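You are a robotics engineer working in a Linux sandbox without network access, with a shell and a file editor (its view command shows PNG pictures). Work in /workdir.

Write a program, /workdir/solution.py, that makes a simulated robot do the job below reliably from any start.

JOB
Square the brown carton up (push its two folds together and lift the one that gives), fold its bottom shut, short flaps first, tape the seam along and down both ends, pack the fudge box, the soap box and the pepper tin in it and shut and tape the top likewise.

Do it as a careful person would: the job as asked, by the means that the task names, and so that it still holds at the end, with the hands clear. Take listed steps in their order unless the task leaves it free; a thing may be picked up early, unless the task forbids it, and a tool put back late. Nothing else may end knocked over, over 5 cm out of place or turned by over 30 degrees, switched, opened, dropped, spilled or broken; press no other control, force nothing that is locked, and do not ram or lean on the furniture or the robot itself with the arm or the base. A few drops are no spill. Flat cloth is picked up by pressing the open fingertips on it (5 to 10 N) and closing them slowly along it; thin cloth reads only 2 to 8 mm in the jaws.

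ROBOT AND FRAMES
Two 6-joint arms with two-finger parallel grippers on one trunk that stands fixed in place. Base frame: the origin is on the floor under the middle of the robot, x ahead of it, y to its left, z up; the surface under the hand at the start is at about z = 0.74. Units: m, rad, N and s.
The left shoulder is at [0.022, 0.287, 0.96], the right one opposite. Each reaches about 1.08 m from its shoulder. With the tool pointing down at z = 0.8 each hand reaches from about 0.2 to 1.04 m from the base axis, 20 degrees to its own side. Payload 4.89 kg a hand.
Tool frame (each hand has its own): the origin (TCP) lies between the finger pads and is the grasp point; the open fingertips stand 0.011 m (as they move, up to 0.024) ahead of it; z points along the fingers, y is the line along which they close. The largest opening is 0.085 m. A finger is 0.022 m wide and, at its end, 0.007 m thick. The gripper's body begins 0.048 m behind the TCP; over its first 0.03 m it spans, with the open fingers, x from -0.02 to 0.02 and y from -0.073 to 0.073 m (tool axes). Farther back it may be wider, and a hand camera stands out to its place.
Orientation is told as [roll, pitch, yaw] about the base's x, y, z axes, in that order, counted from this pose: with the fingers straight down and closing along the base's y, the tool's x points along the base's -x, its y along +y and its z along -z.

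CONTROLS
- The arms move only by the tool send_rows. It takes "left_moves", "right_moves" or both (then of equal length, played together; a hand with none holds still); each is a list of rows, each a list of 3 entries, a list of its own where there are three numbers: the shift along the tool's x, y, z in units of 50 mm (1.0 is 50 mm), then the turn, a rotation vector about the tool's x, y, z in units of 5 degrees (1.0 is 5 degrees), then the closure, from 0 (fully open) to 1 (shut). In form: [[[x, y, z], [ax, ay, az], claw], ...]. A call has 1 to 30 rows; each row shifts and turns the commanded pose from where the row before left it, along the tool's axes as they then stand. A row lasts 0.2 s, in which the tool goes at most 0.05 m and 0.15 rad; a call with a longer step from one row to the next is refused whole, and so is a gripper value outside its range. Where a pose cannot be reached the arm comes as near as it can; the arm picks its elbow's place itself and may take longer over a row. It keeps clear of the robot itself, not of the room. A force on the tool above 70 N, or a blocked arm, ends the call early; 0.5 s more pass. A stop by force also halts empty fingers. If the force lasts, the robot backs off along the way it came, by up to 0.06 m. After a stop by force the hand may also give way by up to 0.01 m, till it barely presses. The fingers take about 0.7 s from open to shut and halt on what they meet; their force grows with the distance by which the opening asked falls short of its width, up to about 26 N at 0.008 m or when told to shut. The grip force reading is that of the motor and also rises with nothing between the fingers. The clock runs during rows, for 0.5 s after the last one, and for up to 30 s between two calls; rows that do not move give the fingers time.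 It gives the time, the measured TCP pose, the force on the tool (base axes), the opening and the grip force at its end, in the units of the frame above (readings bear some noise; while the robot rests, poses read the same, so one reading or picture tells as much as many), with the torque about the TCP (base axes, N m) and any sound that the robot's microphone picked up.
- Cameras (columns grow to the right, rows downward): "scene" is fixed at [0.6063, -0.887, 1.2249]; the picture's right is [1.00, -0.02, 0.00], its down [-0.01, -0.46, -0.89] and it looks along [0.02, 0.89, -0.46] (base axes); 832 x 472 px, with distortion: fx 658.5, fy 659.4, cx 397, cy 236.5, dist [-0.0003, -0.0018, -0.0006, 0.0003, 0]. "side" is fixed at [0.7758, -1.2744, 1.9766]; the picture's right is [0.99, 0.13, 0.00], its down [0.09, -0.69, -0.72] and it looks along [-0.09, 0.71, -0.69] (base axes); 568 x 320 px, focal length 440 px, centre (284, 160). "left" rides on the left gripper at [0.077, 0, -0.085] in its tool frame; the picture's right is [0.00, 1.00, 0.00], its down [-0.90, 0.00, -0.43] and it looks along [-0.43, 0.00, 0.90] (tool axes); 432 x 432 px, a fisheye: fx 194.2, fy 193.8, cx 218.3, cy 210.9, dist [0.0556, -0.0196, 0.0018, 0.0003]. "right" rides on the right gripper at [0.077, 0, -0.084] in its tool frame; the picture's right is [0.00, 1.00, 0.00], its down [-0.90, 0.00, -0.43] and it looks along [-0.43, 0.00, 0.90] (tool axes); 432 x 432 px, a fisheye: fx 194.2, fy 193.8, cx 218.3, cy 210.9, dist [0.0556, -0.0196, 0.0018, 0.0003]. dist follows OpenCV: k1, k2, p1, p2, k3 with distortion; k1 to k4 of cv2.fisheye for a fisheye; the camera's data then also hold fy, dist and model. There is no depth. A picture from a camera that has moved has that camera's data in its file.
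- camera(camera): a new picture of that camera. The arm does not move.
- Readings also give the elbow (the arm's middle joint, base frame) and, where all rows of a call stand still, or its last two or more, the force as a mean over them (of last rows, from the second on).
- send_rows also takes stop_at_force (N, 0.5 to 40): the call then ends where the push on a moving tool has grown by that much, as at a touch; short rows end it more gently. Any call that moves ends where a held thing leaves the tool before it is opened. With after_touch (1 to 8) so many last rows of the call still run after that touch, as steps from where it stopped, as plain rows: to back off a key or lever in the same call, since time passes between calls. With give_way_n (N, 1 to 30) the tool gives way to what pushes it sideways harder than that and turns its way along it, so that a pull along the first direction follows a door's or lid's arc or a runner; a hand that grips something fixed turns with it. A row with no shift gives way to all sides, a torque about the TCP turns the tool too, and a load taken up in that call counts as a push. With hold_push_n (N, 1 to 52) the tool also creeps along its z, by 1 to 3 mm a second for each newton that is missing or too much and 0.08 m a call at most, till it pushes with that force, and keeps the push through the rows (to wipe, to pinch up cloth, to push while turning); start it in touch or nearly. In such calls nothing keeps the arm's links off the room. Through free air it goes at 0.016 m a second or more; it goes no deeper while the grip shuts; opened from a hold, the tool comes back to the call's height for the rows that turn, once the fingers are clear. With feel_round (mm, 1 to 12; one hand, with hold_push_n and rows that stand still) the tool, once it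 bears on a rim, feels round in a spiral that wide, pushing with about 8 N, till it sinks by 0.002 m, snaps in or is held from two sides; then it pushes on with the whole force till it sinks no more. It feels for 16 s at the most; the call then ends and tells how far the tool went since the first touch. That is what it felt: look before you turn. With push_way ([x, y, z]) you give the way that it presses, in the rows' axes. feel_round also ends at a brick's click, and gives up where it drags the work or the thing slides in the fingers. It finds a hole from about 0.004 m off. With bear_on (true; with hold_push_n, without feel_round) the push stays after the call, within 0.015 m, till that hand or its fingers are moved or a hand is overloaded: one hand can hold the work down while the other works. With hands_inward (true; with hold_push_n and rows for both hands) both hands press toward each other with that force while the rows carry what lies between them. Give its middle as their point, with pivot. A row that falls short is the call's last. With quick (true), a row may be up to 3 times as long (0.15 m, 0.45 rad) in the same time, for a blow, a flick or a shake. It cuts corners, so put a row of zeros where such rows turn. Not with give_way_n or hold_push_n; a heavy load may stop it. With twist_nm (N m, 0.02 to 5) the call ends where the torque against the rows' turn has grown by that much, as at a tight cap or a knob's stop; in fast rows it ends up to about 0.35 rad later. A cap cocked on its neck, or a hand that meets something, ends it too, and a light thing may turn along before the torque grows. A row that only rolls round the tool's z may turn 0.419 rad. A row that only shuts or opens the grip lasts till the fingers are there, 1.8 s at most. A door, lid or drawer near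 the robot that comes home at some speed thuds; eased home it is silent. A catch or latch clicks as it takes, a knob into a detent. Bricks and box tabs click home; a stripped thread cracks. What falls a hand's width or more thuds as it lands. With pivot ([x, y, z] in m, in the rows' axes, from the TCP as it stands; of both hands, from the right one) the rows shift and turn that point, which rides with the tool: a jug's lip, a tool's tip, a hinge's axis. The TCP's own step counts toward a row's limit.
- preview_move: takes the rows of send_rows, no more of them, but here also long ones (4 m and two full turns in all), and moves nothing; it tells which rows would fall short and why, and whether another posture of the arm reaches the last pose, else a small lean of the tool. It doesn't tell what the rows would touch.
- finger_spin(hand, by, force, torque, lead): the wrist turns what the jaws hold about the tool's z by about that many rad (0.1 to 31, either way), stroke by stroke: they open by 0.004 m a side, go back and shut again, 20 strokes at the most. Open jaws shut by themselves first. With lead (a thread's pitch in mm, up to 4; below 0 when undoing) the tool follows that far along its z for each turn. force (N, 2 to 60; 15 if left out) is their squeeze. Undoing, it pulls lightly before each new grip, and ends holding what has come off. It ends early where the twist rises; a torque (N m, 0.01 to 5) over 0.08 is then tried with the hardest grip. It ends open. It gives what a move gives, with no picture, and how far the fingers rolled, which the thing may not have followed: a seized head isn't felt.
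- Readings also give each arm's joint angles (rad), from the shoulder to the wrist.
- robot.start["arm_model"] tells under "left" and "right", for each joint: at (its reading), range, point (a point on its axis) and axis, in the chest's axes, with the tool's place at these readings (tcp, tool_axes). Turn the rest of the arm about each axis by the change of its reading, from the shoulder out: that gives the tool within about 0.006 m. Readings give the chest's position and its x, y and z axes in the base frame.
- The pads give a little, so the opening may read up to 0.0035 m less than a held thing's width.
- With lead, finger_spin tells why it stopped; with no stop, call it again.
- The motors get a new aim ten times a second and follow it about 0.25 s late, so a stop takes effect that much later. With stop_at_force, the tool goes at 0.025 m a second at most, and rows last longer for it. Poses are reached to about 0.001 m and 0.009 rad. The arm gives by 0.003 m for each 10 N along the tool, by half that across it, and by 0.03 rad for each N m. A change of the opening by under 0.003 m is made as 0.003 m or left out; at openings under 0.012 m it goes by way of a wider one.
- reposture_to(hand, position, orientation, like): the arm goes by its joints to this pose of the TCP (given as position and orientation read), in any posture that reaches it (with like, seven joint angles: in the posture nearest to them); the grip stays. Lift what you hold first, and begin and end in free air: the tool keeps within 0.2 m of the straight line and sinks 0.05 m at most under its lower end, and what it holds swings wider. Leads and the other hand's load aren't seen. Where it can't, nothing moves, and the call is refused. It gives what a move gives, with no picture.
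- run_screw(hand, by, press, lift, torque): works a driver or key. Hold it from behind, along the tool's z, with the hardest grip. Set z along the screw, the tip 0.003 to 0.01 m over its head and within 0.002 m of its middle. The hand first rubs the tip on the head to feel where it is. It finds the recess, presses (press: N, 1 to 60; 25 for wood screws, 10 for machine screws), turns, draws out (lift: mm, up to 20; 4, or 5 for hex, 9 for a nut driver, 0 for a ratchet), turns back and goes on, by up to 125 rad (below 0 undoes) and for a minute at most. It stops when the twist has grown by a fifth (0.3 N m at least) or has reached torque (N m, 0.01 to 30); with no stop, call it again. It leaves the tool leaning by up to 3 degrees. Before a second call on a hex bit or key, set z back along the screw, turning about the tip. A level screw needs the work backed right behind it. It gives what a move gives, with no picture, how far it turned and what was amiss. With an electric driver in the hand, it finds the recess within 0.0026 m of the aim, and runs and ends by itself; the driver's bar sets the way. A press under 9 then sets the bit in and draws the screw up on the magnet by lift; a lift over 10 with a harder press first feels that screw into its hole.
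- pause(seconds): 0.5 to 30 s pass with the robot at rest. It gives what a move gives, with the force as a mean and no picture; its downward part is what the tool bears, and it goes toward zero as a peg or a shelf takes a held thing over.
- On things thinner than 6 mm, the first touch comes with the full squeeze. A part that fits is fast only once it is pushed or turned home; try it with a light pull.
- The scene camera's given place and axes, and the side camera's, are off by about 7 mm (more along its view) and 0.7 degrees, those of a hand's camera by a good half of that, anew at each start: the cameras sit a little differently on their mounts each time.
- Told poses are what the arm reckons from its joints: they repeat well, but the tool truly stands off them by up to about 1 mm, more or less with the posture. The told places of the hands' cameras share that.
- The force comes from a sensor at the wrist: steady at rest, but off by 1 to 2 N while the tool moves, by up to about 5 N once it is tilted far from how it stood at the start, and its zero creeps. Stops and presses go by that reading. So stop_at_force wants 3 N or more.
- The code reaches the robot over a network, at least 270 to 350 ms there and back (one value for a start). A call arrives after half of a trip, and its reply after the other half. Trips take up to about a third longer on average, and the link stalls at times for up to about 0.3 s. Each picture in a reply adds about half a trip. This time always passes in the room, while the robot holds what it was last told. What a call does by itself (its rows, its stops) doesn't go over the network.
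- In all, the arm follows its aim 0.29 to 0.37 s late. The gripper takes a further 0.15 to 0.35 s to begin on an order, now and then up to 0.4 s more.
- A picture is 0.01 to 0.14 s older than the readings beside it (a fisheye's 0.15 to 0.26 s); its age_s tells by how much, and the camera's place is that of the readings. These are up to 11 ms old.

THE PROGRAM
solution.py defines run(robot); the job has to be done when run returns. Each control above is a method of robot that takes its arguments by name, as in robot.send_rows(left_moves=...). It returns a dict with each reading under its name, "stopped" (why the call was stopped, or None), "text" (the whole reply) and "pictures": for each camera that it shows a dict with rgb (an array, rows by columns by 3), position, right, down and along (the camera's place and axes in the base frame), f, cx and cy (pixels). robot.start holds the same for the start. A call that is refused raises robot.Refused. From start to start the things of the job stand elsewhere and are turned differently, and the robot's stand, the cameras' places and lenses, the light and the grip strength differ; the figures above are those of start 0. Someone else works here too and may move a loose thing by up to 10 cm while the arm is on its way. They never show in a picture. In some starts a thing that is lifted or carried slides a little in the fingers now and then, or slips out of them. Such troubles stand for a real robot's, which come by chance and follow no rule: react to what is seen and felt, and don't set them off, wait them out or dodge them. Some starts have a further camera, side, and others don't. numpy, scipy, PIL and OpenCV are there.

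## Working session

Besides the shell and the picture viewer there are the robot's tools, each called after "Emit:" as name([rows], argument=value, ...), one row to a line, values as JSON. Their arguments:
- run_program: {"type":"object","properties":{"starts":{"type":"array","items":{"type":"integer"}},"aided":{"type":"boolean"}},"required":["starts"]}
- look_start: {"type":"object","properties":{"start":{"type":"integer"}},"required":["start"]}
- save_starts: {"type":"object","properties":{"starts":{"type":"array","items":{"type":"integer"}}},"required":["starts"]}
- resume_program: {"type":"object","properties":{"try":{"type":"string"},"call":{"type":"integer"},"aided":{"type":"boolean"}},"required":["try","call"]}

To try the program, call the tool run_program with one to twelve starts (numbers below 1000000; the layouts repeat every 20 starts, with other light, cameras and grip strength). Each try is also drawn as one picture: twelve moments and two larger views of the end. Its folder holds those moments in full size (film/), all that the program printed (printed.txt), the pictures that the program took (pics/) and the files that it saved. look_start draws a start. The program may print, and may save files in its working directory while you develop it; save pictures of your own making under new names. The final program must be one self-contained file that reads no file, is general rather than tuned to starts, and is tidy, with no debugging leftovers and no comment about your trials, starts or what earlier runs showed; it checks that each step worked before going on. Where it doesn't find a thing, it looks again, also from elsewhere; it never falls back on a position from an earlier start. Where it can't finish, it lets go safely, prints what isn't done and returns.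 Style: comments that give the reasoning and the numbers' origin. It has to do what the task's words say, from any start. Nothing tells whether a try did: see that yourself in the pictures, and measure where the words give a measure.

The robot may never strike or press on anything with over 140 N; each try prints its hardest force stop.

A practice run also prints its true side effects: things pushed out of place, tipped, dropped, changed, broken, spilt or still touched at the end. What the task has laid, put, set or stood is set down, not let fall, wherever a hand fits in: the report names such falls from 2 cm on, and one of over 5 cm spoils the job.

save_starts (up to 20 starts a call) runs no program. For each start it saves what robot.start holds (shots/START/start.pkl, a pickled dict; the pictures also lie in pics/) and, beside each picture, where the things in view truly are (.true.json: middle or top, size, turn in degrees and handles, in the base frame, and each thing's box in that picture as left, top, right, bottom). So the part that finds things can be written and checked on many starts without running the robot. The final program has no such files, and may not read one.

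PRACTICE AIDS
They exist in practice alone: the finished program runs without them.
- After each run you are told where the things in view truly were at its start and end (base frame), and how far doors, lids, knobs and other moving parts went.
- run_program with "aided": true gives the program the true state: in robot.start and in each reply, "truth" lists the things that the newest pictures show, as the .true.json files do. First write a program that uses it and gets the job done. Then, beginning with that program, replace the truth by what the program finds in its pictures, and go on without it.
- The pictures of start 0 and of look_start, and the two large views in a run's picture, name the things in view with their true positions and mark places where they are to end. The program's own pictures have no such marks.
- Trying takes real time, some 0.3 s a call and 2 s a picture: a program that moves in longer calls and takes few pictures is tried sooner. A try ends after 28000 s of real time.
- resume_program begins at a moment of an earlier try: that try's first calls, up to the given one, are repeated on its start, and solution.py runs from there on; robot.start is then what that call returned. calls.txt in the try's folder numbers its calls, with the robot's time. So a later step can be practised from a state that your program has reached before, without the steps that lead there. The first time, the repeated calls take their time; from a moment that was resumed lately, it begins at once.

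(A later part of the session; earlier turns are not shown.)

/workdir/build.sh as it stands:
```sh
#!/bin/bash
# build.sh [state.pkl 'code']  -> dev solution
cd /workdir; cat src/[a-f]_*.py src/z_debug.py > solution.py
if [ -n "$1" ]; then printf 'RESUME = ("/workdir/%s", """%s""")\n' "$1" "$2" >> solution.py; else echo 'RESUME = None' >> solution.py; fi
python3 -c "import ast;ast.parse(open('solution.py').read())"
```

```bash
cd /workdir && cat src/e_poses.py
```

```text
# --------------------------------------------------------- the hands' poses
# Pure geometry, shared by the planning and the moves. Angles here are in degrees.

HALF_OPEN, HALF_OPEN_TIP = 0.45, 0.0212     # a closure, and how far the tips then stand ahead of the TCP
FINGER = 0.011                              # half a finger's width
HALF_FLAT, SHORT_WALL = 0.205, 0.17


def tip_pose(tip, up, camera_side, closure=HALF_OPEN):
    """The pose that has the fingertips at a point and the hand along up from there."""
    ahead = np.interp(closure, [0, HALF_OPEN, 1], [0.011, HALF_OPEN_TIP, 0.024])
    return tip + ahead * up, tool(-up, camera_side), closure


def vantage(hand, target, distance, tilt, bearing=0.0, roll=0.0):
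    """The camera looks at a target from its own shoulder's side, past the fingers."""
    home = SHOULDER[hand] - target
    side = axes((0, 0, np.arctan2(home[1], home[0]) + rad(bearing)))[0]
    up = lean(side, tilt)
    rotation = turn(rad(roll) * up) @ tool(-up, side)
    return target + distance * up - rotation @ CAMERA, rotation, 0.0


def allowing(pose, slip):
    """The pose that puts a thing, slid along the tool's z and x and turned about its y, where pose would."""
    rotation = pose[1] @ turn(-slip[2] * EY)
    return pose[0] - rotation @ [slip[1], 0, slip[0]], rotation


def on_flat(flat, height):
    """Both hands over the flat carton's walls, to slide it."""
    x = axes(flat)[0]
    return {hand: tip_pose(spot(flat, s * 0.12, 0, height), lean(s * x, 5), s * x) for hand, s in SIDE.items()}


def at_folds(flat, out, height=0.003):
    """Both hands beside the flat carton's two folds, the cameras turned away from it."""
    x = axes(flat)[0]
    return {hand: tip_pose(spot(flat, s * (HALF_FLAT + FINGER + out), 0, height), Z, s * x)
            for hand, s in SIDE.items()}


def leaning_back(touching, x):
    """The left hand leans 14 degrees about its tips' inner edge, to make room for the rising wall."""
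    edge = touching[0] + FINGER * x - HALF_OPEN_TIP * Z
    q = turn(rad(14) * np.cross(x, Z))
    return edge + q @ (touching[0] - edge) + 0.003 * Z, q @ touching[1]


def raising(touching, x, angle):
    """The right hand carries its fold round the arc of the short wall.

    The creases give at 20 to 30 N, which takes 26 mm of the arms' and the card's spring;
    higher up little is needed. The hand leans over the fold, so that it cannot slip under.
    """
    fold = np.r_[(touching[0] - FINGER * x)[:2], TABLE + 0.0125]
    hinge = fold - SHORT_WALL * x - 0.009 * Z
    squeeze = np.interp(angle, [3, 6, 15, 30, 45, 70, 85, 100, 120], [26, 24, 12, 4, 2, 3, 5, 5, 2]) / 1000
    over = np.interp(angle, [20, 80, 135], [0, 45, 55])
    point = (hinge + (SHORT_WALL - squeeze) * lean(x, 90 - angle)
             + np.interp(angle, [3, 45], [0, 0.0035]) * lean(x, 90 - over))
    q = turn(rad(over) * np.cross(x, Z))
    return point + q @ (touching[0] - fold), q @ touching[1]


CLAMP = 0.005       # how far the hands aim inside the walls; that makes about 19 N


def clamping(hand, place, level, pitch, out):
    """A hand on the middle of its short wall, leaning 22 degrees clear of the flaps."""
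    x, y = axes(place)
    x = SIDE[hand] * x
    up = np.cos(rad(22)) * lean(y, pitch) + np.sin(rad(22)) * x
    edge = spot(place, 0, 0, level) + (HALF_LENGTH + out) * x
    return tip_pose(edge + FINGER * tool(-up, x)[:, 0], up, x, 0.2)


def carrying(hand, pitch, start, end, high, turned):
    """A hand's way from beside the carton at start to beside it at end, each a place and a level.

    The yaw changes last: with its hand pitched far, the right wrist's last joint is near its end.
    It changes in small steps, since on a chord the hands would crush the carton.
    """
    places = np.linspace(start[0], np.r_[end[0][:2], start[0][2]], 10)
    return ([clamping(hand, *start, pitch, out) for out in (0.03, -CLAMP)]
            + [clamping(hand, place, high, pitch + turned * k / 9, -CLAMP) for k, place in enumerate(places)]
            + [clamping(hand, place, high, pitch + turned, -CLAMP) for place in np.linspace(places[-1], end[0], 7)[1:]]
            + [clamping(hand, end[0], end[1] + above, pitch + turned, out) for above, out in ((0.012, -CLAMP), (0, 0.03))])


def over_walls(place, top):
    x = axes(place)[0]
    return {hand: tip_pose(spot(place, s * (HALF_LENGTH + 0.04), 0, top + 0.03), Z, s * x, 0.2) for hand, s in SIDE.items()}


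def on_flap(middle, out, hinge, angle, radius, leant):
    """Fingertips on a flap's outer face, radius from its hinge."""
    normal, up = lean(out, 90 - angle), lean(out, leant)
    across = FINGER * abs(tool(-up, out)[:, 0] @ normal)
    tip = middle + hinge[0] * out + hinge[1] * Z + radius * lean(-out, angle) + (0.002 + across) * normal
    return tip_pose(tip, up, out)


def on_short_flaps(place, level, angle):
    """Near the middle the hands lean apart, or they would meet."""
    leant = np.interp(angle, [0, 60, 140, 152], [0, 11, 11, 8])
    return {hand: on_flap(spot(place, 0, 0, level), s * axes(place)[0], SHORT_HINGE, angle, 0.062, leant)
            for hand, s in SIDE.items()}


def on_long_flaps(place, level, angle):
    """The left hand has the far flap and the right hand the near one."""
    leant = np.interp(angle, [0, 60, 90], [0, 14, 16])
    return {hand: on_flap(spot(place, 0, 0, level), -s * axes(place)[1], LONG_HINGE, angle, 0.058, leant)
            for hand, s in SIDE.items()}


def astride(place, level, above):
    """The left hand, open, with a finger on each long flap and room for the gun on its right."""
    x = axes(place)[0]
    return tip_pose(spot(place, -0.02, 0, level + HALF_HEIGHT + above), lean(-x, 10), -x, 0.08)


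def beside_tape(place, level, above, x=0.05, y=0.05):
    """The left hand on the far flap, behind the gun."""
    far = axes(place)[1]
    return tip_pose(spot(place, x, y, level + HALF_HEIGHT + above), lean(far, 12), far, 0.3)


def out_of_the_way(place, level):
    """The left hand while the gun goes by."""
    return beside_tape(place, level, 0.05, -0.02, 0.12)


# In the gun's own axes, from the middle of its width: the grip and the roller's axle.
# Gripped at 45 degrees, it can be picked up lying and used nose down.
GUN_MID = 0.029
GUN_GRIP = np.array([-0.052, -0.017, 0.002]), tool(EX - Z, EX + Z), 1.0
# Where that grip is out of reach, another one slides the gun. A hand that leans 27 degrees across
# the handle reaches 0.1 m farther; its jaws stay 0.033 m apart, or they would tip the gun.
GUN_GRIPS = [GUN_GRIP] + [(GUN_GRIP[0] + [-0.01, 0.01 * across, 0.016 * abs(across)],
                           tool(-lean(-EX, leant) - across * EY, camera * EX), 0.63 if across else 1.0)
                          for across in (0, -0.5, 0.5) for leant, camera in ((20, 1), (0, 1), (0, -1), (-20, -1))]
ROLLER = np.array([0.1415, -0.0495, 0])
GUN_BALLS = np.array([[u, -0.017, 0, 0.017] for u in np.arange(-0.14, -0.02, 0.02)]
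                     + [[0.038, 0.01, 0, 0.058], [0.105, -0.028, 0, 0.025], [0.135, -0.045, 0, 0.022]])
GUN_HULL = np.vstack([points for w in (-GUN_MID, GUN_MID) for points in (
    circle(0.053, w, 0.038, 0.01), circle(0.014, w, *ROLLER[:2]), rectangle(0.125, 0.019, w / 2, -0.0865, -0.0165))])
GUN_LOW = 0.012     # how high it is carried
# The nose's angle from straight down, towards +x. The blade follows the roller and touches
# a wall at 42 degrees or less; it clears the carton's edge from 56 on.
NOSE_START, NOSE_END, NOSE_CUT = -10, 58, 30


def on_gun(gun, above=0.0, grip=GUN_GRIP):
    frame = np.array([*axes(gun), Z]).T
    return spot(gun, 0, 0, GUN_MID + above) + frame @ grip[0], frame @ grip[1]


def level_way(gun, goal, above, grip=GUN_GRIP):
    return [on_gun(gun + part * wrap(goal - gun), above, grip) for part in np.linspace(0, 1, 6)]


def of_gun(pose, points):
    """Where points of the gun are while the hand holds it at a pose."""
    return pose[0] + (points - GUN_GRIP[0]) @ (pose[1] @ GUN_GRIP[1].T).T


def gun_balls(pose):
    return np.c_[of_gun(pose, GUN_BALLS[:, :3]), GUN_BALLS[:, 3]]


def standing_up(gun):
    """Half a turn about the hand's own axis takes the gun from its side to nose down.

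    It is heavy and the next table is near, so it stays low, where a fall does no harm.
    Only the nose is kept higher, since the tape's end would stick to the table.
    """
    position, rotation = on_gun(gun)
    for angle in range(15, 181, 15):
        pose = position, rotation @ turn(-rad(angle) * Z)
        lowest = of_gun(pose, GUN_HULL)[:, 2].min() - TABLE
        yield shifted(pose, (np.interp(angle, [90, 150], [GUN_LOW, 0.045]) - lowest) * Z)


def rolling(place, level, x, z, nose):
    """The right hand, when the roller's axle is at (x, z) from the carton's middle, over the seam."""
    along, across = axes(place)
    forward = -lean(-along, nose)
    frame = np.c_[forward, np.cross(-across, forward), -across]
    return spot(place, x, 0, level + z) + frame @ (GUN_GRIP[0] - ROLLER), frame @ GUN_GRIP[1]


def give(nose):
    """How far the roller gives way (m per N, in x and z): the arm's own 0.2 mm, and 0.034 rad per N m."""
    u, v, _ = ROLLER - GUN_GRIP[0]
    c, s = np.cos(rad(nose)), np.sin(rad(nose))
    lever = np.array([u * c - v * s, u * s + v * c])
    return 0.0002 * np.eye(2) + 0.034 * np.outer(lever, lever)


# The way of the roller's axle, as (x, z, nose) from the carton's middle. The tape starts and
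# ends 65 mm below the top. The roller would catch on the ends of the flaps, so it goes round
# the two edges through the air, AIR off the card, and the tape bends round them behind it.
WALL_X, TOP_Z, LEG_Z, AIR = HALF_LENGTH + 0.012, HALF_HEIGHT + 0.012, -0.0125, 0.007
UP_THE_END = [(WALL_X, z, NOSE_START) for z in (LEG_Z, 0.005, 0.025, 0.042)]
ONTO_THE_TOP = [(x, TOP_Z, NOSE_START) for x in (0.116, 0.1, 0.08, 0.06)]
ALONG_THE_TOP = [(x, TOP_Z, nose) for x, nose in ((0.04, -10), (0.015, -10), (-0.01, -3), (-0.035, 8), (-0.06, 21),
                                                  (-0.085, 35), (-0.103, 47), (-0.116, 54))]
DOWN_THE_END = [(-WALL_X, z, NOSE_END) for z in (0.042, 0.025, 0.005, LEG_Z)]
ROUND_THE_EDGE = np.array([(WALL_X + AIR, 0.044), (WALL_X + AIR, TOP_Z - 0.003), (WALL_X - 0.003, TOP_Z + AIR),
                           (0.116, TOP_Z + AIR)])


# The short flaps must be bent far down to stay shut, and only a strip 0.07 m wide across
# the carton's middle is out of their way. So the fudge goes on the floor there, and the soap
# and the tin on the fudge. For each: its y in the carton, the height of its foot, the side
# (+y or -y) that the camera is on and how far from its middle it is gripped. The hand is
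# 0.154 m wide over its camera and has to pass between long flaps 0.166 m apart: leant by
# 15 degrees it is narrower, and it has 9 mm to either side with its TCP 0.043 m off the middle.
FLOOR, PACKING_LEAN = 0.004, 15
PACKING = {'fudge box': (0.0, FLOOR, 1, -0.043), 'soap box': (-0.036, 0.04, 1, -0.007), 'pepper tin': (0.043, 0.04, -1, 0.0)}
CARRY_HEIGHT = 0.22     # of their feet, 30 mm over the open flaps


def on_goods(name, place, foot, aside=0.0):
    """The left hand on one of the goods, its camera on the side of the place's +x."""
    x = axes(place)[0]
    return spot(place, PACKING[name][3], aside, foot + GOODS[name][1][2] - 0.006), tool(-lean(x, PACKING_LEAN), x)


def packed(name, place):
    y, _, side, _ = PACKING[name]
    return moved(place, 0, y, side * np.pi / 2)


# ------------------------------------------------------------------ planning

def best(candidates, margins, enough=0.015):
    """The first candidate whose least margin is enough, else the one where it is greatest."""
    choice, top = None, -np.inf
    for candidate in candidates:
        least = np.inf
        for margin in margins(candidate):
            least = min(least, margin)
            if least <= top:
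                break
        if least > top:
            choice, top = candidate, least
        if top >= enough:
            break
    return choice, top


def nearest_first(places, place):
    # A radian moves the carton's ends by about 0.2 m.
    return places[np.argsort(norm(wrap(places - place) * [1, 1, 0.2]))]


class Room:
    """What the arms must keep clear of, and the choice of places to work at."""

    def __init__(self, table, depth=0.33):
        self.table, self.depth = table, depth
        self.gun = self.board = self.carton = None
        self.goods = {}

    def for_handling(self, name, carton, state):
        """The room without a thing that is to be handled, and with the carton's walls in it."""
        room = copy.copy(self)
        room.goods = {other: place for other, place in self.goods.items() if other != name}
        room.gun = None if name == 'tape gun' else self.gun
        room.carton = carton, [(np.minimum(a, b), np.maximum(a, b) + state.top * Z)
                               for a, b in ring(rectangle(2 * HALF_LENGTH, 2 * HALF_WIDTH, 0))]
        return room

    def gap_to_fixed(self, body):
        d = self.depth
        blocks = [([0, 0, -0.05], [0.93, 0.7, 0]),                  # the table
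                  ([0.93, -0.16, -0.05], [2, 0.7, 0.04]),           # the next one, with its things
                  ([0.19, d, 0], [0.8, 0.7, 0.1]),                  # the leaflet, which leans back
                  ([0.19, d + 0.035, 0], [0.8, 0.7, 0.19]), ([0.19, d + 0.07, 0], [0.8, 0.7, 0.27]),
                  ([0, 0.44, 0], [0.3, 0.7, 0.13]),                 # the bag
                  ([0, 0.41, 0.62], [2, 0.7, 0.72]), ([-0.5, 0.69, 0], [2, 0.8, 1])]    # a shelf and the wall
        stand = [([-0.11, -0.56, -0.1], [0.17, 0.56, 0.06]), ([-0.12, -0.05, 0], [-0.02, 0.05, 0.7]),
                 ([-0.12, -0.125, 0.66], [0.02, 0.125, 0.8])]         # the robot's beam, mast and head
        return min(gap_to_blocks(body, self.table, blocks), gap_to_blocks(body, np.zeros(3), stand))

    def gap_to_loose(self, body, gun=True):
        gaps = [1.0]
        for name, place in self.goods.items():
            half = np.array(GOODS[name][1]) / [2, 2, 1] + BOARD * Z
            gaps.append(gap_to_blocks(body, place, [(-half, half)]))
        if self.board is not None:
            gaps.append(gap_to_blocks(body, self.board, [([*-BOARD_HALF, 0], [*BOARD_HALF, BOARD])]))
        if self.carton is not None:
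            gaps.append(gap_to_blocks(body, *self.carton))
        if gun and self.gun is not None:
            gaps.append(gap(body, gun_balls(on_gun(self.gun))))
        return min(gaps)

    def margin(self, poses, with_gun=False, apart_by=0.045):
        """By how much some poses, held at one time, are in reach and clear; below 0 if not."""
        margins, bodies = [], {}
        for hand, pose in poses.items():
            q = joints(hand, pose)
            if q is None:
                return -1.0
            bodies[hand] = balls(hand, q)
            if hand == 'right' and with_gun:
                bodies[hand] = np.vstack([bodies[hand], gun_balls(pose)[:-2]])
            # A wrist that comes within 0.16 m of its own shoulder's column is stopped.
            margins.append(gap(bodies[hand][14:], np.array([[*SHOULDER[hand] - h * Z, 0.11] for h in (0, 0.08)])))
            # A tenth of a radian to a stretched arm or a joint's end counts as a centimetre.
            margins += [0.1 * min(q[2] - 0.25, (q - JOINT_MIN).min(), (JOINT_MAX - q).min()),
                        self.gap_to_fixed(bodies[hand]) - 0.01,
                        self.gap_to_loose(np.vstack([bodies[hand], fingers(pose)]), not with_gun) + 0.003]
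        if len(bodies) == 2:
            margins.append(gap(*bodies.values()) - apart_by)
        return min(margins)

    def way_margins(self, hand, way):
        yield 1.0 if unbroken(hand, way) else -1.0
        for pose in way:
            yield self.margin({hand: pose})

    def standing_margins(self, place, half_width=HALF_WIDTH, half_length=HALF_LENGTH):
        rim = to_base(place, grid(span(half_length, half_length / 8), span(half_width, half_width / 6), [0.02]))
        yield to_own(self.table, spot(place))[1] - HALF_WIDTH - 0.02
        yield self.depth - to_own(self.table, rim)[:, 1].max()
        yield self.gap_to_loose(np.c_[rim, np.full(len(rim), 0.012)]) + 0.005

    def squaring_margins(self, flat):
        x, touching = axes(flat)[0], at_folds(flat, 0)
        yield from self.standing_margins(flat, 0.135, HALF_FLAT)
        yield self.margin(at_folds(flat, 0.012))
        yield self.margin(at_folds(flat, 0.012, 0.12))
        yield self.margin({'left': leaning_back(touching['left'], x), 'right': raising(touching['right'], x, 88)})
        yield self.margin({'right': raising(touching['right'], x, 135)})
        tube = moved(flat, -SHORT_WALL / 2)
        yield to_own(self.table, spot(tube))[1] - HALF_WIDTH - 0.02
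        yield self.margin(over_walls(tube, 2 * HALF_WIDTH))

    def work_margins(self, place, lower):
        """The margins of all that is done to the carton's upper end at a place, one at a time."""
        state = State(OPEN, lower, False)
        level = state.level
        yield to_own(self.table, to_base(place, rectangle(2 * HALF_LENGTH, 2 * HALF_WIDTH, 0)))[:, 1].min()
        yield from self.standing_margins(place)
        holding = beside_tape(place, level, 0)
        for x, z, nose in ((-0.135, 0.06, NOSE_END), (-0.137, -0.015, NOSE_END), (-0.105, 0.065, NOSE_END - 10),
                           (-0.165, -0.015, NOSE_CUT)):
            yield self.margin({'left': holding, 'right': rolling(place, level, x, z, nose)}, True)
        yield self.margin({'left': astride(place, level, 0),
                           'right': rolling(place, level, 0.07, 0.065, NOSE_START)}, True, 0.01)
        yield self.margin({'right': rolling(place, level, 0.17, 0, NOSE_START)}, True)
        for name in self.goods if lower == SHUT else ():
            for foot in (PACKING[name][1], CARRY_HEIGHT):
                yield self.margin({'left': on_goods(name, packed(name, place), foot)})
        for poses in (over_walls(place, state.top), on_short_flaps(place, level + 0.08, -25),
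                      on_short_flaps(place, level, 110),
                      on_long_flaps(place, level + 0.075, -15), on_long_flaps(place, level, -15),
                      on_long_flaps(place, level, 90)):
            yield self.margin(poses, apart_by=0.02)

    def places_near(self, wish):
        spots = grid(np.arange(0.34, 0.57, 0.02), np.arange(0.11, 0.24, 0.02), rad(np.arange(-60, -9, 5)))
        places = np.c_[to_base(self.table, spots * [1, 1, 0])[:, :2], spots[:, 2]]
        return np.vstack([wish, nearest_first(places, wish)])

    def work_place(self, lower):
        """Best, the carton stands about mid-table with its length 25 degrees off the robot's ahead."""
        wish = np.r_[spot(self.table, 0.44, 0.15)[:2], rad(-25)]
        place, margin = best(self.places_near(wish), lambda place: self.work_margins(place, lower), 0.012)
        require(margin > -0.01, 'there is no room to work on the carton')
        return place

    def carrying_plan(self, start, end, high, turned):
        """For both hands the way with the most upright pitch that has room, and the least margin."""
        pitches = sorted(range(-85, 35 - turned // 2, 5), key=lambda pitch: abs(pitch + turned / 2))
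        keys = (11, -1, 0, 17, 2, 3, 4, 5, 6, 7, 9, 14) if turned else (-1, 0, 2, 17)
        ways, least = {}, 1.0
        for hand in HANDS[::-1]:
            first, last = (over_walls(place, level + 0.136)[hand] for place, level in (start, end))

            def margins(way):
                yield 1.0 if unbroken(hand, [first, way[0], way[11], way[-1], last]) else -1.0
                for k in keys:
                    yield self.margin({h: w[k] for h, w in {**ways, hand: way}.items()})

            ways[hand], margin = best((carrying(hand, pitch, start, end, high, turned) for pitch in pitches),
                                      margins, min(least, 0.015))
            least = min(least, margin)
            if least < -0.01:
                break
        return ways, least

    def landing(self, start, wish, level, high, turned):
        """Where to set the carton down: as near to a wish as both arms' reach allows."""
        def margins(place):
            yield from self.standing_margins(place, 0.136 if level == HALF_WIDTH else HALF_WIDTH)
            yield self.margin(over_walls(place, level + 0.136))
            yield self.carrying_plan(start, (place, level), high, turned)[1]

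        return best(self.places_near(wish)[:100], margins, 0.006)

    def turning_place(self, level, then, high):
        """Where the carton can be turned without moving it."""
        def margins(place):
            yield from self.standing_margins(place, 0.136)
            yield self.carrying_plan((place, level), (place, then), high, 90)[1]

        return best(self.places_near(np.r_[spot(self.table, 0.46, 0.17)[:2], rad(-50)]), margins, 0.012)[0]

    def watching(self, target, hands=HANDS, aside=50):
        """Cameras on a target from two sides, as far back as the room allows."""
        bearing = {'left': 0, 'right': aside}
        options = ({hand: vantage(hand, target, distance, tilt, bearing[hand] * part) for hand in hands}
                   for part in (1, 0.8, 0.5) for tilt in (42, 32) for distance in (0.42, 0.38, 0.33))
        return best(options, lambda poses: [self.margin(poses)])[0]

    def surveying(self):
        """Each camera over its half of the table, at three turns and tilts of the wrist."""
        for tilt, bearing, roll in ((22, -40, -25), (22, 40, 25), (10, 0, 0)):
            options = ({hand: vantage(hand, spot(self.table, x, y), 0.35, tilt, bearing, roll)
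                        for hand, x in zip(HANDS, (0.24, 0.66))} for y in (0.18, 0.14, 0.1, 0.06))
            yield best(options, lambda poses: [self.margin(poses)])[0]

    def way_to_pick(self, name, place, foot):
        """The turn of the hand, and how far aside of the middle it comes down, so that it has room."""
        def margins(way):
            for height in (foot, foot + 0.06, CARRY_HEIGHT):
                yield self.margin({'left': on_goods(name, way[0], height, way[1]) + (0,)})

        turns = span(np.pi, np.pi / 6) if name == 'pepper tin' else [0, np.pi]
        outward = unit(spot(place) - SHOULDER['left'])
        places = sorted((moved(place, yaw=yaw) for yaw in turns), key=lambda p: axes(p)[0] @ outward)
        return best(((p, aside) for aside in (0, -0.009, 0.009) for p in places), margins, 0.008)[0]

    def way_to_move_gun(self, gun, goal):
        """A grip for the lying gun, and how near to a goal it brings it."""
        def margins(way):
            grip, end = way
            poses = [on_gun(gun, 0.1, grip), *level_way(gun, end, 0, grip), on_gun(end, 0.1, grip)]
            return self.way_margins('right', poses)

        ways = ((grip, gun + part * wrap(goal - gun)) for part in (1, 0.5, 0.2) for grip in GUN_GRIPS)
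        return best(ways, margins, 0.003)[0]

    def place_to_raise_gun(self, gun):
        """The nearest place where its nose swings clear of the carton."""
        def margins(place):
            way = [on_gun(place, GUN_LOW), *standing_up(place)][::2]
            yield min(gap_to_blocks(gun_balls(pose), *self.carton) for pose in way)
            yield from self.way_margins('right', way)

        spots = grid(np.arange(0.72, 0.85, 0.02), [0.14, 0.18], rad(np.arange(55, 100, 10)))
        places = np.c_[to_base(self.table, spots * [1, 1, 0])[:, :2], self.table[2] + spots[:, 2]]
        return best(np.vstack([gun, nearest_first(places, gun)]), margins, 0.012)[0]
```

```bash
cd /workdir && cat src/a_geometry.py src/b_motion.py src/z_debug.py
```

```text
import collections
import contextlib
import copy
import itertools

import cv2
import numpy as np
from scipy.optimize import least_squares
from scipy.spatial.transform import Rotation

# ------------------------------------------------------------------ geometry
# Metres, radians and newtons, except where a name or comment says degrees.
# A place on the table is (x, y, yaw). A tool pose is (position, rotation matrix).

EX, EY, Z = np.eye(3)
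HANDS = ('left', 'right')
SIDE = {'left': -1, 'right': 1}     # the end of the carton's x axis at which a hand works
TABLE = 0.74
rad, deg = np.radians, np.degrees


class Trouble(Exception):
    """A step has not worked."""


class Lost(Trouble):
    """Something has left a hand."""


def require(condition, complaint):
    if not condition:
        raise Trouble(complaint)


def norm(v):
    return np.linalg.norm(v, axis=-1)


def unit(v):
    v = np.asarray(v, float)
    return v / norm(v)[..., None]


def wrap(angle, period=2 * np.pi):
    return (angle + period / 2) % period - period / 2


def turn(vector):
    return Rotation.from_rotvec(vector).as_matrix()


def rotvec(matrix):
    return Rotation.from_matrix(matrix).as_rotvec()


def tool(z, x):
    """The rotation whose z axis is z and whose x axis is as near to x as can be."""
    z = unit(z)
    x = unit(x - z * (z @ x))
    return np.c_[x, np.cross(z, x), z]


def lean(towards, degrees):
    """The upward direction, leant towards a level direction."""
    return np.cos(rad(degrees)) * Z + np.sin(rad(degrees)) * towards


def axes(place):
    c, s = np.cos(place[2]), np.sin(place[2])
    return np.array([c, s, 0.0]), np.array([-s, c, 0.0])


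def spot(place, x=0.0, y=0.0, height=0.0):
    """The point at (x, y) in a place's own axes and at a height over the table."""
    ax, ay = axes(place)
    return np.array([place[0], place[1], TABLE + height]) + x * ax + y * ay


def moved(place, x=0.0, y=0.0, yaw=0.0):
    return np.r_[spot(place, x, y)[:2], place[2] + yaw]


def to_base(places, points):
    """Points in a place's axes (z from the table up), in the base frame; broadcasts."""
    places = np.asarray(places)
    c, s = np.cos(places[..., 2]), np.sin(places[..., 2])
    x, y, z = np.moveaxis(points, -1, 0)
    x, y = places[..., 0] + c * x - s * y, places[..., 1] + s * x + c * y
    return np.stack(np.broadcast_arrays(x, y, z + TABLE), -1)


def to_own(place, points):
    return (points - spot(place)) @ np.array([*axes(place), Z]).T


def within(place, half, spots):
    return np.all(np.abs(to_own(place, spots)[:, :2]) < half, 1)


def grid(*ranges):
    return np.array(list(itertools.product(*ranges)), float)


def span(reach, step):
    n = int(round(reach / step))
    return np.arange(-n, n + 1) * step


# ---------------------------------------------------------------- kinematics
# The lengths and joint ranges are those of robot.start['arm_model'], in closed form.

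UPPER_ARM, FOREARM, WRIST_ASIDE, WRIST_AHEAD, HAND = 0.425, 0.392, 0.134, 0.1, 0.2421
SHOULDER = {'left': np.array([0.06, 0.42, 0.96]), 'right': np.array([0.06, -0.42, 0.96])}
JOINT_MIN = np.array([-2.967, -1.658, 0.035, -1.152, -2.967, -3.054])
JOINT_MAX = np.array([2.967, 1.955, 2.862, 4.765, 2.967, 3.054])
CAMERA = np.array([0.077, 0, -0.085])       # in the tool frame


def links(hand, q):
    """The tool's pose, the four joints from the elbow out, and the axes of the arm's plane."""
    s = SIDE[hand]
    out, aside = axes((0, 0, s * q[0]))
    aside = s * aside

    def tilted(angle):
        return np.sin(angle) * out + np.cos(angle) * Z

    elbow = SHOULDER[hand] + UPPER_ARM * tilted(q[1])
    wrist1 = elbow + FOREARM * tilted(q[1] + q[2])
    pitch = q[1] + q[2] - q[3]
    ahead = tilted(pitch + np.pi / 2)
    wrist2 = wrist1 + WRIST_ASIDE * aside
    wrist3 = wrist2 + WRIST_AHEAD * ahead
    z = np.sin(q[4]) * tilted(pitch + np.pi) + np.cos(q[4]) * aside
    x = -ahead * np.cos(q[5]) - s * np.cross(z, ahead) * np.sin(q[5])
    return (wrist3 + HAND * z, np.c_[x, np.cross(z, x), z]), (elbow, wrist1, wrist2, wrist3), aside


def joints(hand, pose, slack=0.0):
    """The joint angles for a pose in the arm's usual posture, or None if it is out of reach."""
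    s, (x, _, z) = SIDE[hand], pose[1].T
    v = pose[0] - HAND * z - SHOULDER[hand]
    if norm(v[:2]) < WRIST_ASIDE + 0.05:
        return None
    heading = np.arctan2(v[1], v[0]) - s * np.arcsin(WRIST_ASIDE / norm(v[:2]))
    out, aside = axes((0, 0, heading))
    pitch = np.arctan2(-z @ out, -z[2])
    ahead = np.cos(pitch) * out - np.sin(pitch) * Z
    v = v - WRIST_AHEAD * ahead
    cosine = ((v @ out) ** 2 + v[2] ** 2 - UPPER_ARM ** 2 - FOREARM ** 2) / (2 * UPPER_ARM * FOREARM)
    if abs(cosine) > 1 + slack:
        return None
    q2 = np.arccos(np.clip(cosine, -1, 1))
    q1 = np.arctan2(v @ out, v[2]) - np.arctan2(FOREARM * np.sin(q2), UPPER_ARM + FOREARM * cosine)
    q = np.array([s * heading, q1, q2, q1 + q2 - pitch, np.arccos(s * z @ aside),
                  np.arctan2(-s * np.cross(z, ahead) @ x, -ahead @ x)])
    return q if np.all((q > JOINT_MIN - slack) & (q < JOINT_MAX + slack)) else None


def unbroken(hand, poses):
    """Whether the arm can go through some poses without unwinding its last joint on the way."""
    angles = [joints(hand, pose) for pose in poses]
    return all(q is not None for q in angles) and np.abs(np.diff(angles, axis=0)).max() < np.pi


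def balls(hand, q):
    """The arm, the gripper's body and its camera as rows of x, y, z and radius."""
    (p, r), (elbow, wrist1, wrist2, wrist3), aside = links(hand, q)
    rods = [(SHOULDER[hand] + 0.138 * aside, elbow + 0.138 * aside, 0.06, 6), (elbow + 0.07 * aside, elbow, 0.06, 2),
            (elbow, wrist1, 0.045, 9), (wrist1 - 0.02 * aside, wrist2, 0.047, 4), (wrist2, wrist3, 0.047, 3),
            (wrist3 - 0.02 * r[:, 2], p - 0.11 * r[:, 2], 0.045, 5), (p + r @ CAMERA, p + r @ CAMERA, 0.025, 1),
            (p + r @ [0, -0.045, -0.06], p + r @ [0, 0.045, -0.06], 0.025, 3)]
    return np.vstack([np.c_[np.linspace(a, b, n), np.full(n, radius)] for a, b, radius, n in rods])


def fingers(pose):
    """The fingers (shut, unless the pose tells their closure) and the block opposite the camera, as balls."""
    half = 0.0425 * (1 - (pose[2] if len(pose) > 2 else 1))
    parts = np.array([[0, s * (half + out), z, radius] for s in (-1, 1) for out, z, radius
                      in ((0.002, 0.009, 0.011), (0.008, -0.015, 0.011), (0.012, -0.035, 0.018))]
                     + [[-0.038, 0, -0.1, 0.018]])
    return np.c_[pose[0] + parts[:, :3] @ pose[1].T, parts[:, 3]]


def gap(a, b):
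    return (norm(a[:, None, :3] - b[None, :, :3]) - a[:, None, 3] - b[None, :, 3]).min()


def gap_to_blocks(body, place, blocks):
    """From some balls to blocks, given by two corners in a place's axes."""
    p = to_own(place, body[:, :3])[:, None]
    low, high = np.array(blocks, float).transpose(1, 0, 2)
    return (norm(np.maximum(np.maximum(low - p, p - high), 0)) - body[:, 3:]).min()


def between(a, b, share):
    return a[0] + (b[0] - a[0]) * share, a[1] @ turn(rotvec(a[1].T @ b[1]) * share)


def shifted(pose, by):
    return (pose[0] + by,) + tuple(pose[1:])


def apart(a, b, step, swing):
    """How many rows it takes from one pose to another."""
    return max(norm(b[0] - a[0]) / step, norm(rotvec(a[1].T @ b[1])) / swing)


# -------------------------------------------------------------------- motion
# A waypoint is (position, rotation) or (position, rotation, closure).

class Arms:
    def __init__(self, robot):
        self.robot, self.reply = robot, robot.start
        self.aim = {hand: self.pose(hand) for hand in HANDS}
        self.closure = {hand: 0.0 for hand in HANDS}
        self.heard = ''

    def pose(self, hand):
        angles = self.reply[hand + '_orientation']
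        return (np.array(self.reply[hand + '_position'], float),
                Rotation.from_euler('xyz', angles).as_matrix() @ np.diag([-1.0, 1, -1]))

    def force(self, hand):
        return np.array(self.reply[hand + '_ft_force'], float)

    def opening(self, hand):
        return self.reply[hand + '_opening']

    def rest(self, seconds=0.5):
        self.reply = self.robot.pause(seconds=seconds)

    def send(self, paths, touch):
        call = {'stop_at_force': touch} if touch else {}
        for hand, path in paths.items():
            rows = call[hand + '_moves'] = []
            for point in path:
                p, r = self.aim[hand]
                self.aim[hand] = tuple(point[:2])
                self.closure[hand] = float(point[2]) if len(point) > 2 else self.closure[hand]
                rows.append([(r.T @ (point[0] - p) / 0.05).tolist(), (deg(rotvec(r.T @ point[1])) / 5).tolist(),
                             self.closure[hand]])
        try:
            self.reply = self.robot.send_rows(**call)
        except self.robot.Refused as refusal:
            raise Trouble(f'a move is refused ({refusal})')
        self.heard += ' '.join(line for line in self.reply['text'].split('\n') if 'heard' in line)
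        return self.reply['stopped'] or 'out of reach' * ('out of reach' in self.reply['text'])

    def play(self, paths, touch=None):
        """Sends waypoints, one row each. With touch (N), tells whether something was touched."""
        count, done, halts = max(map(len, paths.values())), 0, 0
        while done < count:
            part, before = {hand: path[done:done + 30] for hand, path in paths.items()}, dict(self.aim)
            try:
                stopped = self.send(part, touch)
            except Trouble:
                self.aim = before
                raise
            if not stopped:
                done += 30
                continue
            # A stop makes the measured pose the commanded one, in both arms.
            self.aim.update({hand: self.pose(hand) for hand in (HANDS if self.reply['stopped'] else paths)})
            if 'left the tool' not in stopped:
                require(touch and self.reply['stopped'] and 'limit' not in stopped, f'a move ended early ({stopped})')
                return True
            halts += 1
            if halts > 6 or any(f'{hand} hand' in stopped and self.closure[hand] == 1 for hand in HANDS):
                raise Lost('what the hand held has left it')
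            # Open fingers have merely left some card. Both arms take up their aims, and so their push, again.
            done += int(np.argmin(sum(np.array([apart(self.aim[hand], point, 0.05, 0.15) for point in path])
                                      for hand, path in part.items())))
            paths = {hand: paths.get(hand, [before[hand]] * count) for hand in HANDS}
        return False

    def go(self, step=0.04, swing=0.13, touch=None, **routes):
        """Straight lines through waypoints, both hands in time with each other."""
        routes = {hand: route if isinstance(route, list) else [route] for hand, route in routes.items()}
        here, paths = dict(self.aim), {hand: [] for hand in routes}
        for k in range(max(map(len, routes.values()))):
            there = {hand: route[min(k, len(route) - 1)] for hand, route in routes.items()}
            n = int(max(apart(here[hand], there[hand], step, swing) for hand in routes)) + 1
            for hand in routes:
                paths[hand] += [between(here[hand], there[hand], (i + 1) / n) + tuple(there[hand][2:])
                                for i in range(n)]
            here = there
        return self.play(paths, touch)

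    def shift(self, hand, by, **options):
        return self.go(**{hand: shifted(self.aim[hand], by)}, **options)

    def grip(self, hand, closure):
        self.play({hand: [self.aim[hand] + (closure,)]})

    def travel(self, step=0.04, swing=0.13, **goals):
        """Goes joint by joint, so that the last joint turns the way round that its range allows."""
        ends = {hand: (joints(hand, self.aim[hand], 0.1), joints(hand, goal)) for hand, goal in goals.items()}
        require(all(q is not None for pair in ends.values() for q in pair), 'a place is out of reach')
        n, over = 2, 2.0
        while over > 1:
            paths = {hand: [links(hand, q)[0] + tuple(goals[hand][2:]) for q in np.linspace(*pair, n + 1)]
                     for hand, pair in ends.items()}
            over = max(apart(a, b, step, swing) for path in paths.values() for a, b in zip(path, path[1:]))
            n = max(n + 1, int(n * over))
        for path in paths.values():
            floor = min(path[0][0][2], path[-1][0][2])      # turning joints would let the hand dip
            path[:] = [shifted(pose, max(0, floor - pose[0][2]) * Z) for pose in path]
        poses = [{**self.aim, **dict(zip(paths, step))} for step in zip(*paths.values())]
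        angles = ([(hand, joints(hand, pose[hand])) for hand in HANDS] for pose in poses)
        gaps = [gap(*(balls(*arm) for arm in arms)) for arms in angles if all(q is not None for _, q in arms)]
        require(min(gaps, default=1) >= min([0.015] + gaps[:1]), 'the arms would meet')
        self.play({hand: path[1:] for hand, path in paths.items()})


# ---- development only
import time as _time, traceback as _tb, inspect as _inspect, pickle as _pickle, builtins as _b
np.set_printoptions(precision=3, suppress=True, linewidth=250)
_log = open('log.txt', 'w', buffering=1); _T = {}; _J = [None]; _seen = []
def _where():
    return '<'.join(f.function for f in _inspect.stack(0)[2:] if 'self' in f.frame.f_locals and isinstance(f.frame.f_locals['self'], Job) and f.function[0] not in '_<' and f.function not in ('f', 'attempt', 'shut_and_tape', 'home_in', 'approach_carton', 'close_bottom', 'stand_upright', 'stand_on', 'find'))[:40]
def log(*a): _b.print('%4.0f' % _J[0].arms.reply['clock'], _J[0].robot.n, *a, file=_log)
def print(*a): log('PRINT', *a); _b.print(*a)
def _angles():
    return ' '.join(sorted(''.join(w[0] for w in k.split()[2:]).replace('b', 'B', k.split()[2] == 'back') + '%.0f' % v['now'] for k, v in _T.items() if 'now' in v and abs(v['now']) > 1.9 and abs(v['now'] - 90) > 1.9))
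def _true(name, job):
    try:
        if name == 'carton':
            a, b = (np.array(_T['brown carton %s wall' % s]['centre']) for s in ('left', 'right'))
            return np.r_[(a + b)[:2] / 2, np.arctan2(*(b - a)[1::-1])]
        t = _T[{'flat': 'brown carton', 'gun': 'red tape gun'}.get(name, name)]
        p = np.r_[t['centre'][:2], rad(t['yaw'])]
        return moved(p, 0.085) if name == 'flat' else p
    except KeyError: return np.full(3, np.nan)
def _err(p, t, period=np.pi):
    e = np.r_[to_own(t, spot(p))[:2] * 1e3, deg(wrap(p[2] - t[2], period))]
    return '-' if np.isnan(e[0]) else '[%.0f %.0f %.1f]' % tuple(e)
class _Robot:
    def __init__(s, r): s.r = r; s.start = r.start; s.Refused = r.Refused; s.n = 0; s.note(r.start)
    def note(s, reply):
        for t in reply.get('truth', []): _T[t['name']] = t
    def __getattr__(s, name):
        def call(**k):
            s.n += 1; reply = getattr(s.r, name)(**k); s.note(reply)
            odd = [l[:130] for l in reply['text'].split('\n') if name != 'camera' and l and not l.startswith(('clock', 'left_', 'right_', 'stops so far', 'hardest press', 'chest', 'left joints', 'right joints')) and l.replace('heard:', '').replace('rip', '').strip(' ,;')]
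            odd = [o if 'as much as was asked' not in o and 'push on' not in o else 'touch' for o in odd]
            if odd: log('  !', _where(), odd)
            return reply
        return call
_search, _calibrate, _fit, _skew, _taped, _fc, _slip = search, calibrate, fit, find_skew, taped_shares, find_carton, Job.check_slip
_last = [None]
def _rec(name, near, found, extra=None):
    j = _J[0]; _seen.append((j.robot.n, name, _where(), near, found, _true(name, j), *j.state, j.mounts, j.wood, extra)); _pickle.dump(_seen, open('seen.pkl', 'wb'))
def search(*a, **k):
    _last[0] = r = _search(*a, **k); return r
def fit(*a, **k):
    _last[0] = r = _fit(*a, **k); return r
def calibrate(v):
    r = _calibrate(v); log('mount', (r[0] * 1e3).round(1), r[1:]); return r
def find_skew(v, near):
    r = _skew(v, near); log('skew', r[1], '%.2f' % r[2], 'moved', _err(r[0], near), 'err', _err(r[0], _true('carton', 0)), _angles()); _rec('carton', near, r[0]); return r
def taped_shares(v, place, level):
    r = list(_taped(v, place, level)); log('taped', np.round(r, 2)); _rec('taped', place, place); return r
def find_carton(state, v, near, reach):
    r = _fc(state, v, near, reach); log(_where(), 'carton %.2f/%d' % r[1:], *(['moved', _err(r[0], near), 'err', _err(r[0], _true('carton', 0)), _angles()] if state == _J[0].state else ['(old)']))
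    if state == _J[0].state: _rec('carton', near, r[0])
    return r
def _check_slip(self, hand, shape, grip, view=None):
    try: _slip(self, hand, shape, grip, view)
    finally:
        n = self.load if hand == 'left' else 'red tape gun'; t = ''
        if n in _T:
            p, r = self.arms.pose(hand); c = np.array([0, 0, GOODS[n][1][2] / 2 if hand == 'left' else GUN_MID])
            t = 'true dz dx', ((r.T @ (_T[n]['centre'] - p) - grip[1].T @ (c - grip[0])) * 1e3)[[2, 0, 1]].round(0)
        log(_where(), 'slip %.2f/%d' % _last[0][1:], (_last[0][0] * [1e3, 1e3, 57.3]).round(1), *t); _rec('slip ' + n, _last[0][0], _last[0][0], self.arms.pose(hand))
Job.check_slip = _check_slip
_fg = find_goods; _best = []
def find_goods(*a, **k):
    r = _fg(*a, **k); _best.append(r[1]); return r
def _wrap_find(fn, name):
    def f(self, *a, **k):
        _best.clear(); r = fn(self, *a, **k); n = a[0] if name == 'goods' else name
        log(_where(), n, np.round(_best, 2) if _best else '%.2f/%d' % _last[0][1:], r[1], self.feet.get(n, ''), 'moved', _err(r[0], a[-2]), 'err', _err(r[0], _true(n, self))); _rec(n, a[-2], r[0], self.feet.get(n))
        return r
    return f
for _n in ('flat', 'gun', 'goods'): setattr(Job, 'find_' + _n, _wrap_find(getattr(Job, 'find_' + _n), _n))
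_mr = Job.move_roller
def _logged_roller(self, *way, **k):
    _mr(self, *way, **k); F = np.array([*axes(self.carton), Z])
    p, r = self.arms.pose('right'); s = self.slips['right']; p, r = p + r @ [s[1], 0, s[0]], r @ turn(s[2] * EY)
    roller = to_own(self.carton, p + r @ GUN_GRIP[1].T @ (ROLLER - GUN_GRIP[0])) - self.state.level * Z
    log('   roll', '%.0f %.0f n%d' % (way[-1][0] * 1e3, way[-1][1] * 1e3, way[-1][2]), 'at', (roller * 1e3).round(0), 'F', (F @ self.arms.force('right') + 5.7 * Z).round(1), 'FL', (F @ self.arms.force('left')).round(0), self.arms.reply['text'].count('rip'))
Job.move_roller = _logged_roller
def _step(name):
    fn = getattr(Job, name)
    def f(self, *a, **k):
        if name != 'put_gun_back' or 'right' in self.slips: log('>>', name, *[x for x in a if isinstance(x, str)])
        _pickle.dump({k: (v.__dict__ if k == 'room' and v else tuple(v) if k == 'state' else v) for k, v in self.__dict__.items() if k not in ('robot', 'arms')} | {'aim': self.arms.aim, 'closure': self.arms.closure}, open('state_%d.pkl' % self.robot.n, 'wb'))
        r = fn(self, *a, **k)
        if name == 'survey':
            log('  survey', *[_err(p, _true(n, self)) for n, p in (('flat', self.flat), ('gun', self.room.gun), *self.room.goods.items())], np.round(_best, 2), 'depth %.2f' % self.room.depth)
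        return r
    f.__name__ = name; setattr(Job, name, f)
for _n in ('survey', 'square_up', 'turn_over', 'move_carton', 'fold_short_flaps', 'fold_long_flaps', 'tape', 'take_gun', 'move_gun', 'put_gun_back', 'pack'): _step(_n)
def run(robot):
    job = _J[0] = Job(_Robot(robot))
    try:
        if RESUME:
            st = _pickle.load(open(RESUME[0], 'rb')); job.arms.aim, job.arms.closure = st.pop('aim'), st.pop('closure')
            room = Room(None); room.__dict__.update(st.pop('room')); job.__dict__.update(st, room=room); job.state = State(*job.state); job.robot.n = int(RESUME[0].split('_')[-1][:-4])
            exec(RESUME[1], globals(), {'self': job, 'S': [s for _, s in job.stages()]})
        else:
            for _, stage in job.stages(): stage()
        log('DONE'); _b.print('DONE')
    except Exception as e:
        log('FAILED', repr(e), '' if isinstance(e, Trouble) else _tb.format_exc()[-900:]); _b.print('FAILED', repr(e))
```

```bash
cd /workdir && cat lg.sh && ./build.sh runs/029_start17/state_122.pkl 'self.attempt(self.tape, tries=3); [s() for s in S[3:]]'
```

```text
#!/bin/bash
# lg.sh run from count
grep -v "roll \|'touch'\]$\|(old)" runs/$1/log.txt | sed 's/<return_gun<tape//; s/<lay_tape<tape//; s/; the commanded pose.*//; s/the held thing left the tool/LEFT/' | cut -c1-${4:-140} | tail -n +${2:-1} | head -${3:-40}
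```

Emit:
resume_program(try="029_start17", call=122, aided=true)

```text
start 17: the program ran to its end; ended at 1087 s after 422 calls; force stops 0; side effects: none; picture: runs/031_start17/film.png
truly, at the start (base frame, m): brown carton middle [0.647, -0.104, 0.742], turned -39.0 degrees; fudge box middle [0.404, 0.011, 0.767], turned -41.0 degrees; brown carton inside top [0.619, -0.139, 0.828], turned -39.0 degrees; soap box middle [0.476, 0.095, 0.766], turned -41.0 degrees; pepper tin middle [0.548, 0.178, 0.768], turned -41.0 degrees; open gear bag middle [0.654, 0.35, 0.794]; brown carton back bottom flap middle [0.72, -0.284, 0.752], turned to 0.0 degrees (shut 90.0, open 0.0); brown carton front bottom flap middle [0.588, -0.177, 0.742], turned to 0.0 degrees (shut 90.0, open 0.0); brown carton right bottom flap middle [0.75, -0.303, 0.745], turned to -0.0 degrees (shut 90.0, open 0.0); brown carton left bottom flap middle [0.563, -0.152, 0.749], turned to 0.0 degrees (shut 90.0, open 0.0); brown carton back wall middle [0.779, -0.211, 0.752], turned to 178.0 degrees (shut 90.0, open 0.0); carton leaflet middle [0.901, 0.126, 0.873], turned -40.0 degrees; brown carton right wall middle [0.807, -0.233, 0.745], turned to 2.0 degrees (shut 90.0, open 0.0); brown carton left wall middle [0.62, -0.082, 0.749], turned to 2.0 degrees (shut 90.0, open 0.0); narrow board middle [0.476, 0.095, 0.744], turned -41.0 degrees; brown carton left top flap middle [0.677, -0.012, 0.749], turned to 0.0 degrees (shut 90.0, open 0.0)
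truly, at the end (base frame, m): brown carton middle [0.683, -0.06, 0.792], turned -27.0 degrees; fudge box middle [0.645, -0.139, 0.761], turned -117.0 degrees; soap box middle [0.63, -0.168, 0.796], turned -117.0 degrees; pepper tin middle [0.663, -0.105, 0.799], turned 34.0 degrees; brown carton left top flap middle [0.576, -0.103, 0.839], turned to 90.4 degrees (shut 90.0, open 0.0); brown carton right top flap middle [0.715, -0.175, 0.839], turned to 90.3 degrees (shut 90.0, open 0.0); brown carton back top flap middle [0.628, -0.179, 0.843], turned to 90.1 degrees (shut 90.0, open 0.0); brown carton front top flap middle [0.663, -0.099, 0.843], turned to 90.3 degrees (shut 90.0, open 0.0); brown carton left wall middle [0.537, -0.084, 0.792], turned to 88.6 degrees (shut 90.0, open 0.0); brown carton right wall middle [0.754, -0.194, 0.792], turned to 88.6 degrees (shut 90.0, open 0.0); brown carton back wall middle [0.608, -0.217, 0.792], turned to 91.4 degrees (shut 90.0, open 0.0); brown carton left bottom flap middle [0.576, -0.103, 0.745], turned to 89.7 degrees (shut 90.0, open 0.0); brown carton right bottom flap middle [0.715, -0.175, 0.746], turned to 90.1 degrees (shut 90.0, open 0.0); narrow board middle [0.476, 0.095, 0.744], turned -41.0 degrees; brown carton back bottom flap middle [0.628, -0.179, 0.742], turned to 90.0 degrees (shut 90.0, open 0.0); brown carton front bottom flap middle [0.663, -0.099, 0.742], turned to 90.0 degrees (shut 90.0, open 0.0)
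truly, parts that move: brown carton back bottom flap turns from 90 (shut) to 0 (open) degrees: 0 at the start, 0 to 90.3 on the way, 90 at the end; brown carton front bottom flap turns from 90 (shut) to 0 (open) degrees: 0 at the start, 0 to 90.3 on the way, 90 at the end; brown carton right bottom flap turns from 90 (shut) to 0 (open) degrees: -0 at the start, -0 to 94 on the way, 90.1 at the end; brown carton left bottom flap turns from 90 (shut) to 0 (open) degrees: 0 at the start, 0 to 90 on the way, 89.7 at the end; brown carton back wall turns from 90 (shut) to 0 (open) degrees: 178 at the start, 91.4 to 178 on the way, 91.4 at the end; brown carton right wall turns from 90 (shut) to 0 (open) degrees: 2 at the start, 2 to 88.6 on the way, 88.6 at the end; brown carton left wall turns from 90 (shut) to 0 (open) degrees: 2 at the start, 2 to 88.6 on the way, 88.6 at the end; brown carton left top flap turns from 90 (shut) to 0 (open) degrees: 0 at the start, 0 to 149.8 on the way, 90.4 at the end
pack, try 1: what the hand held has left it
DONE
```

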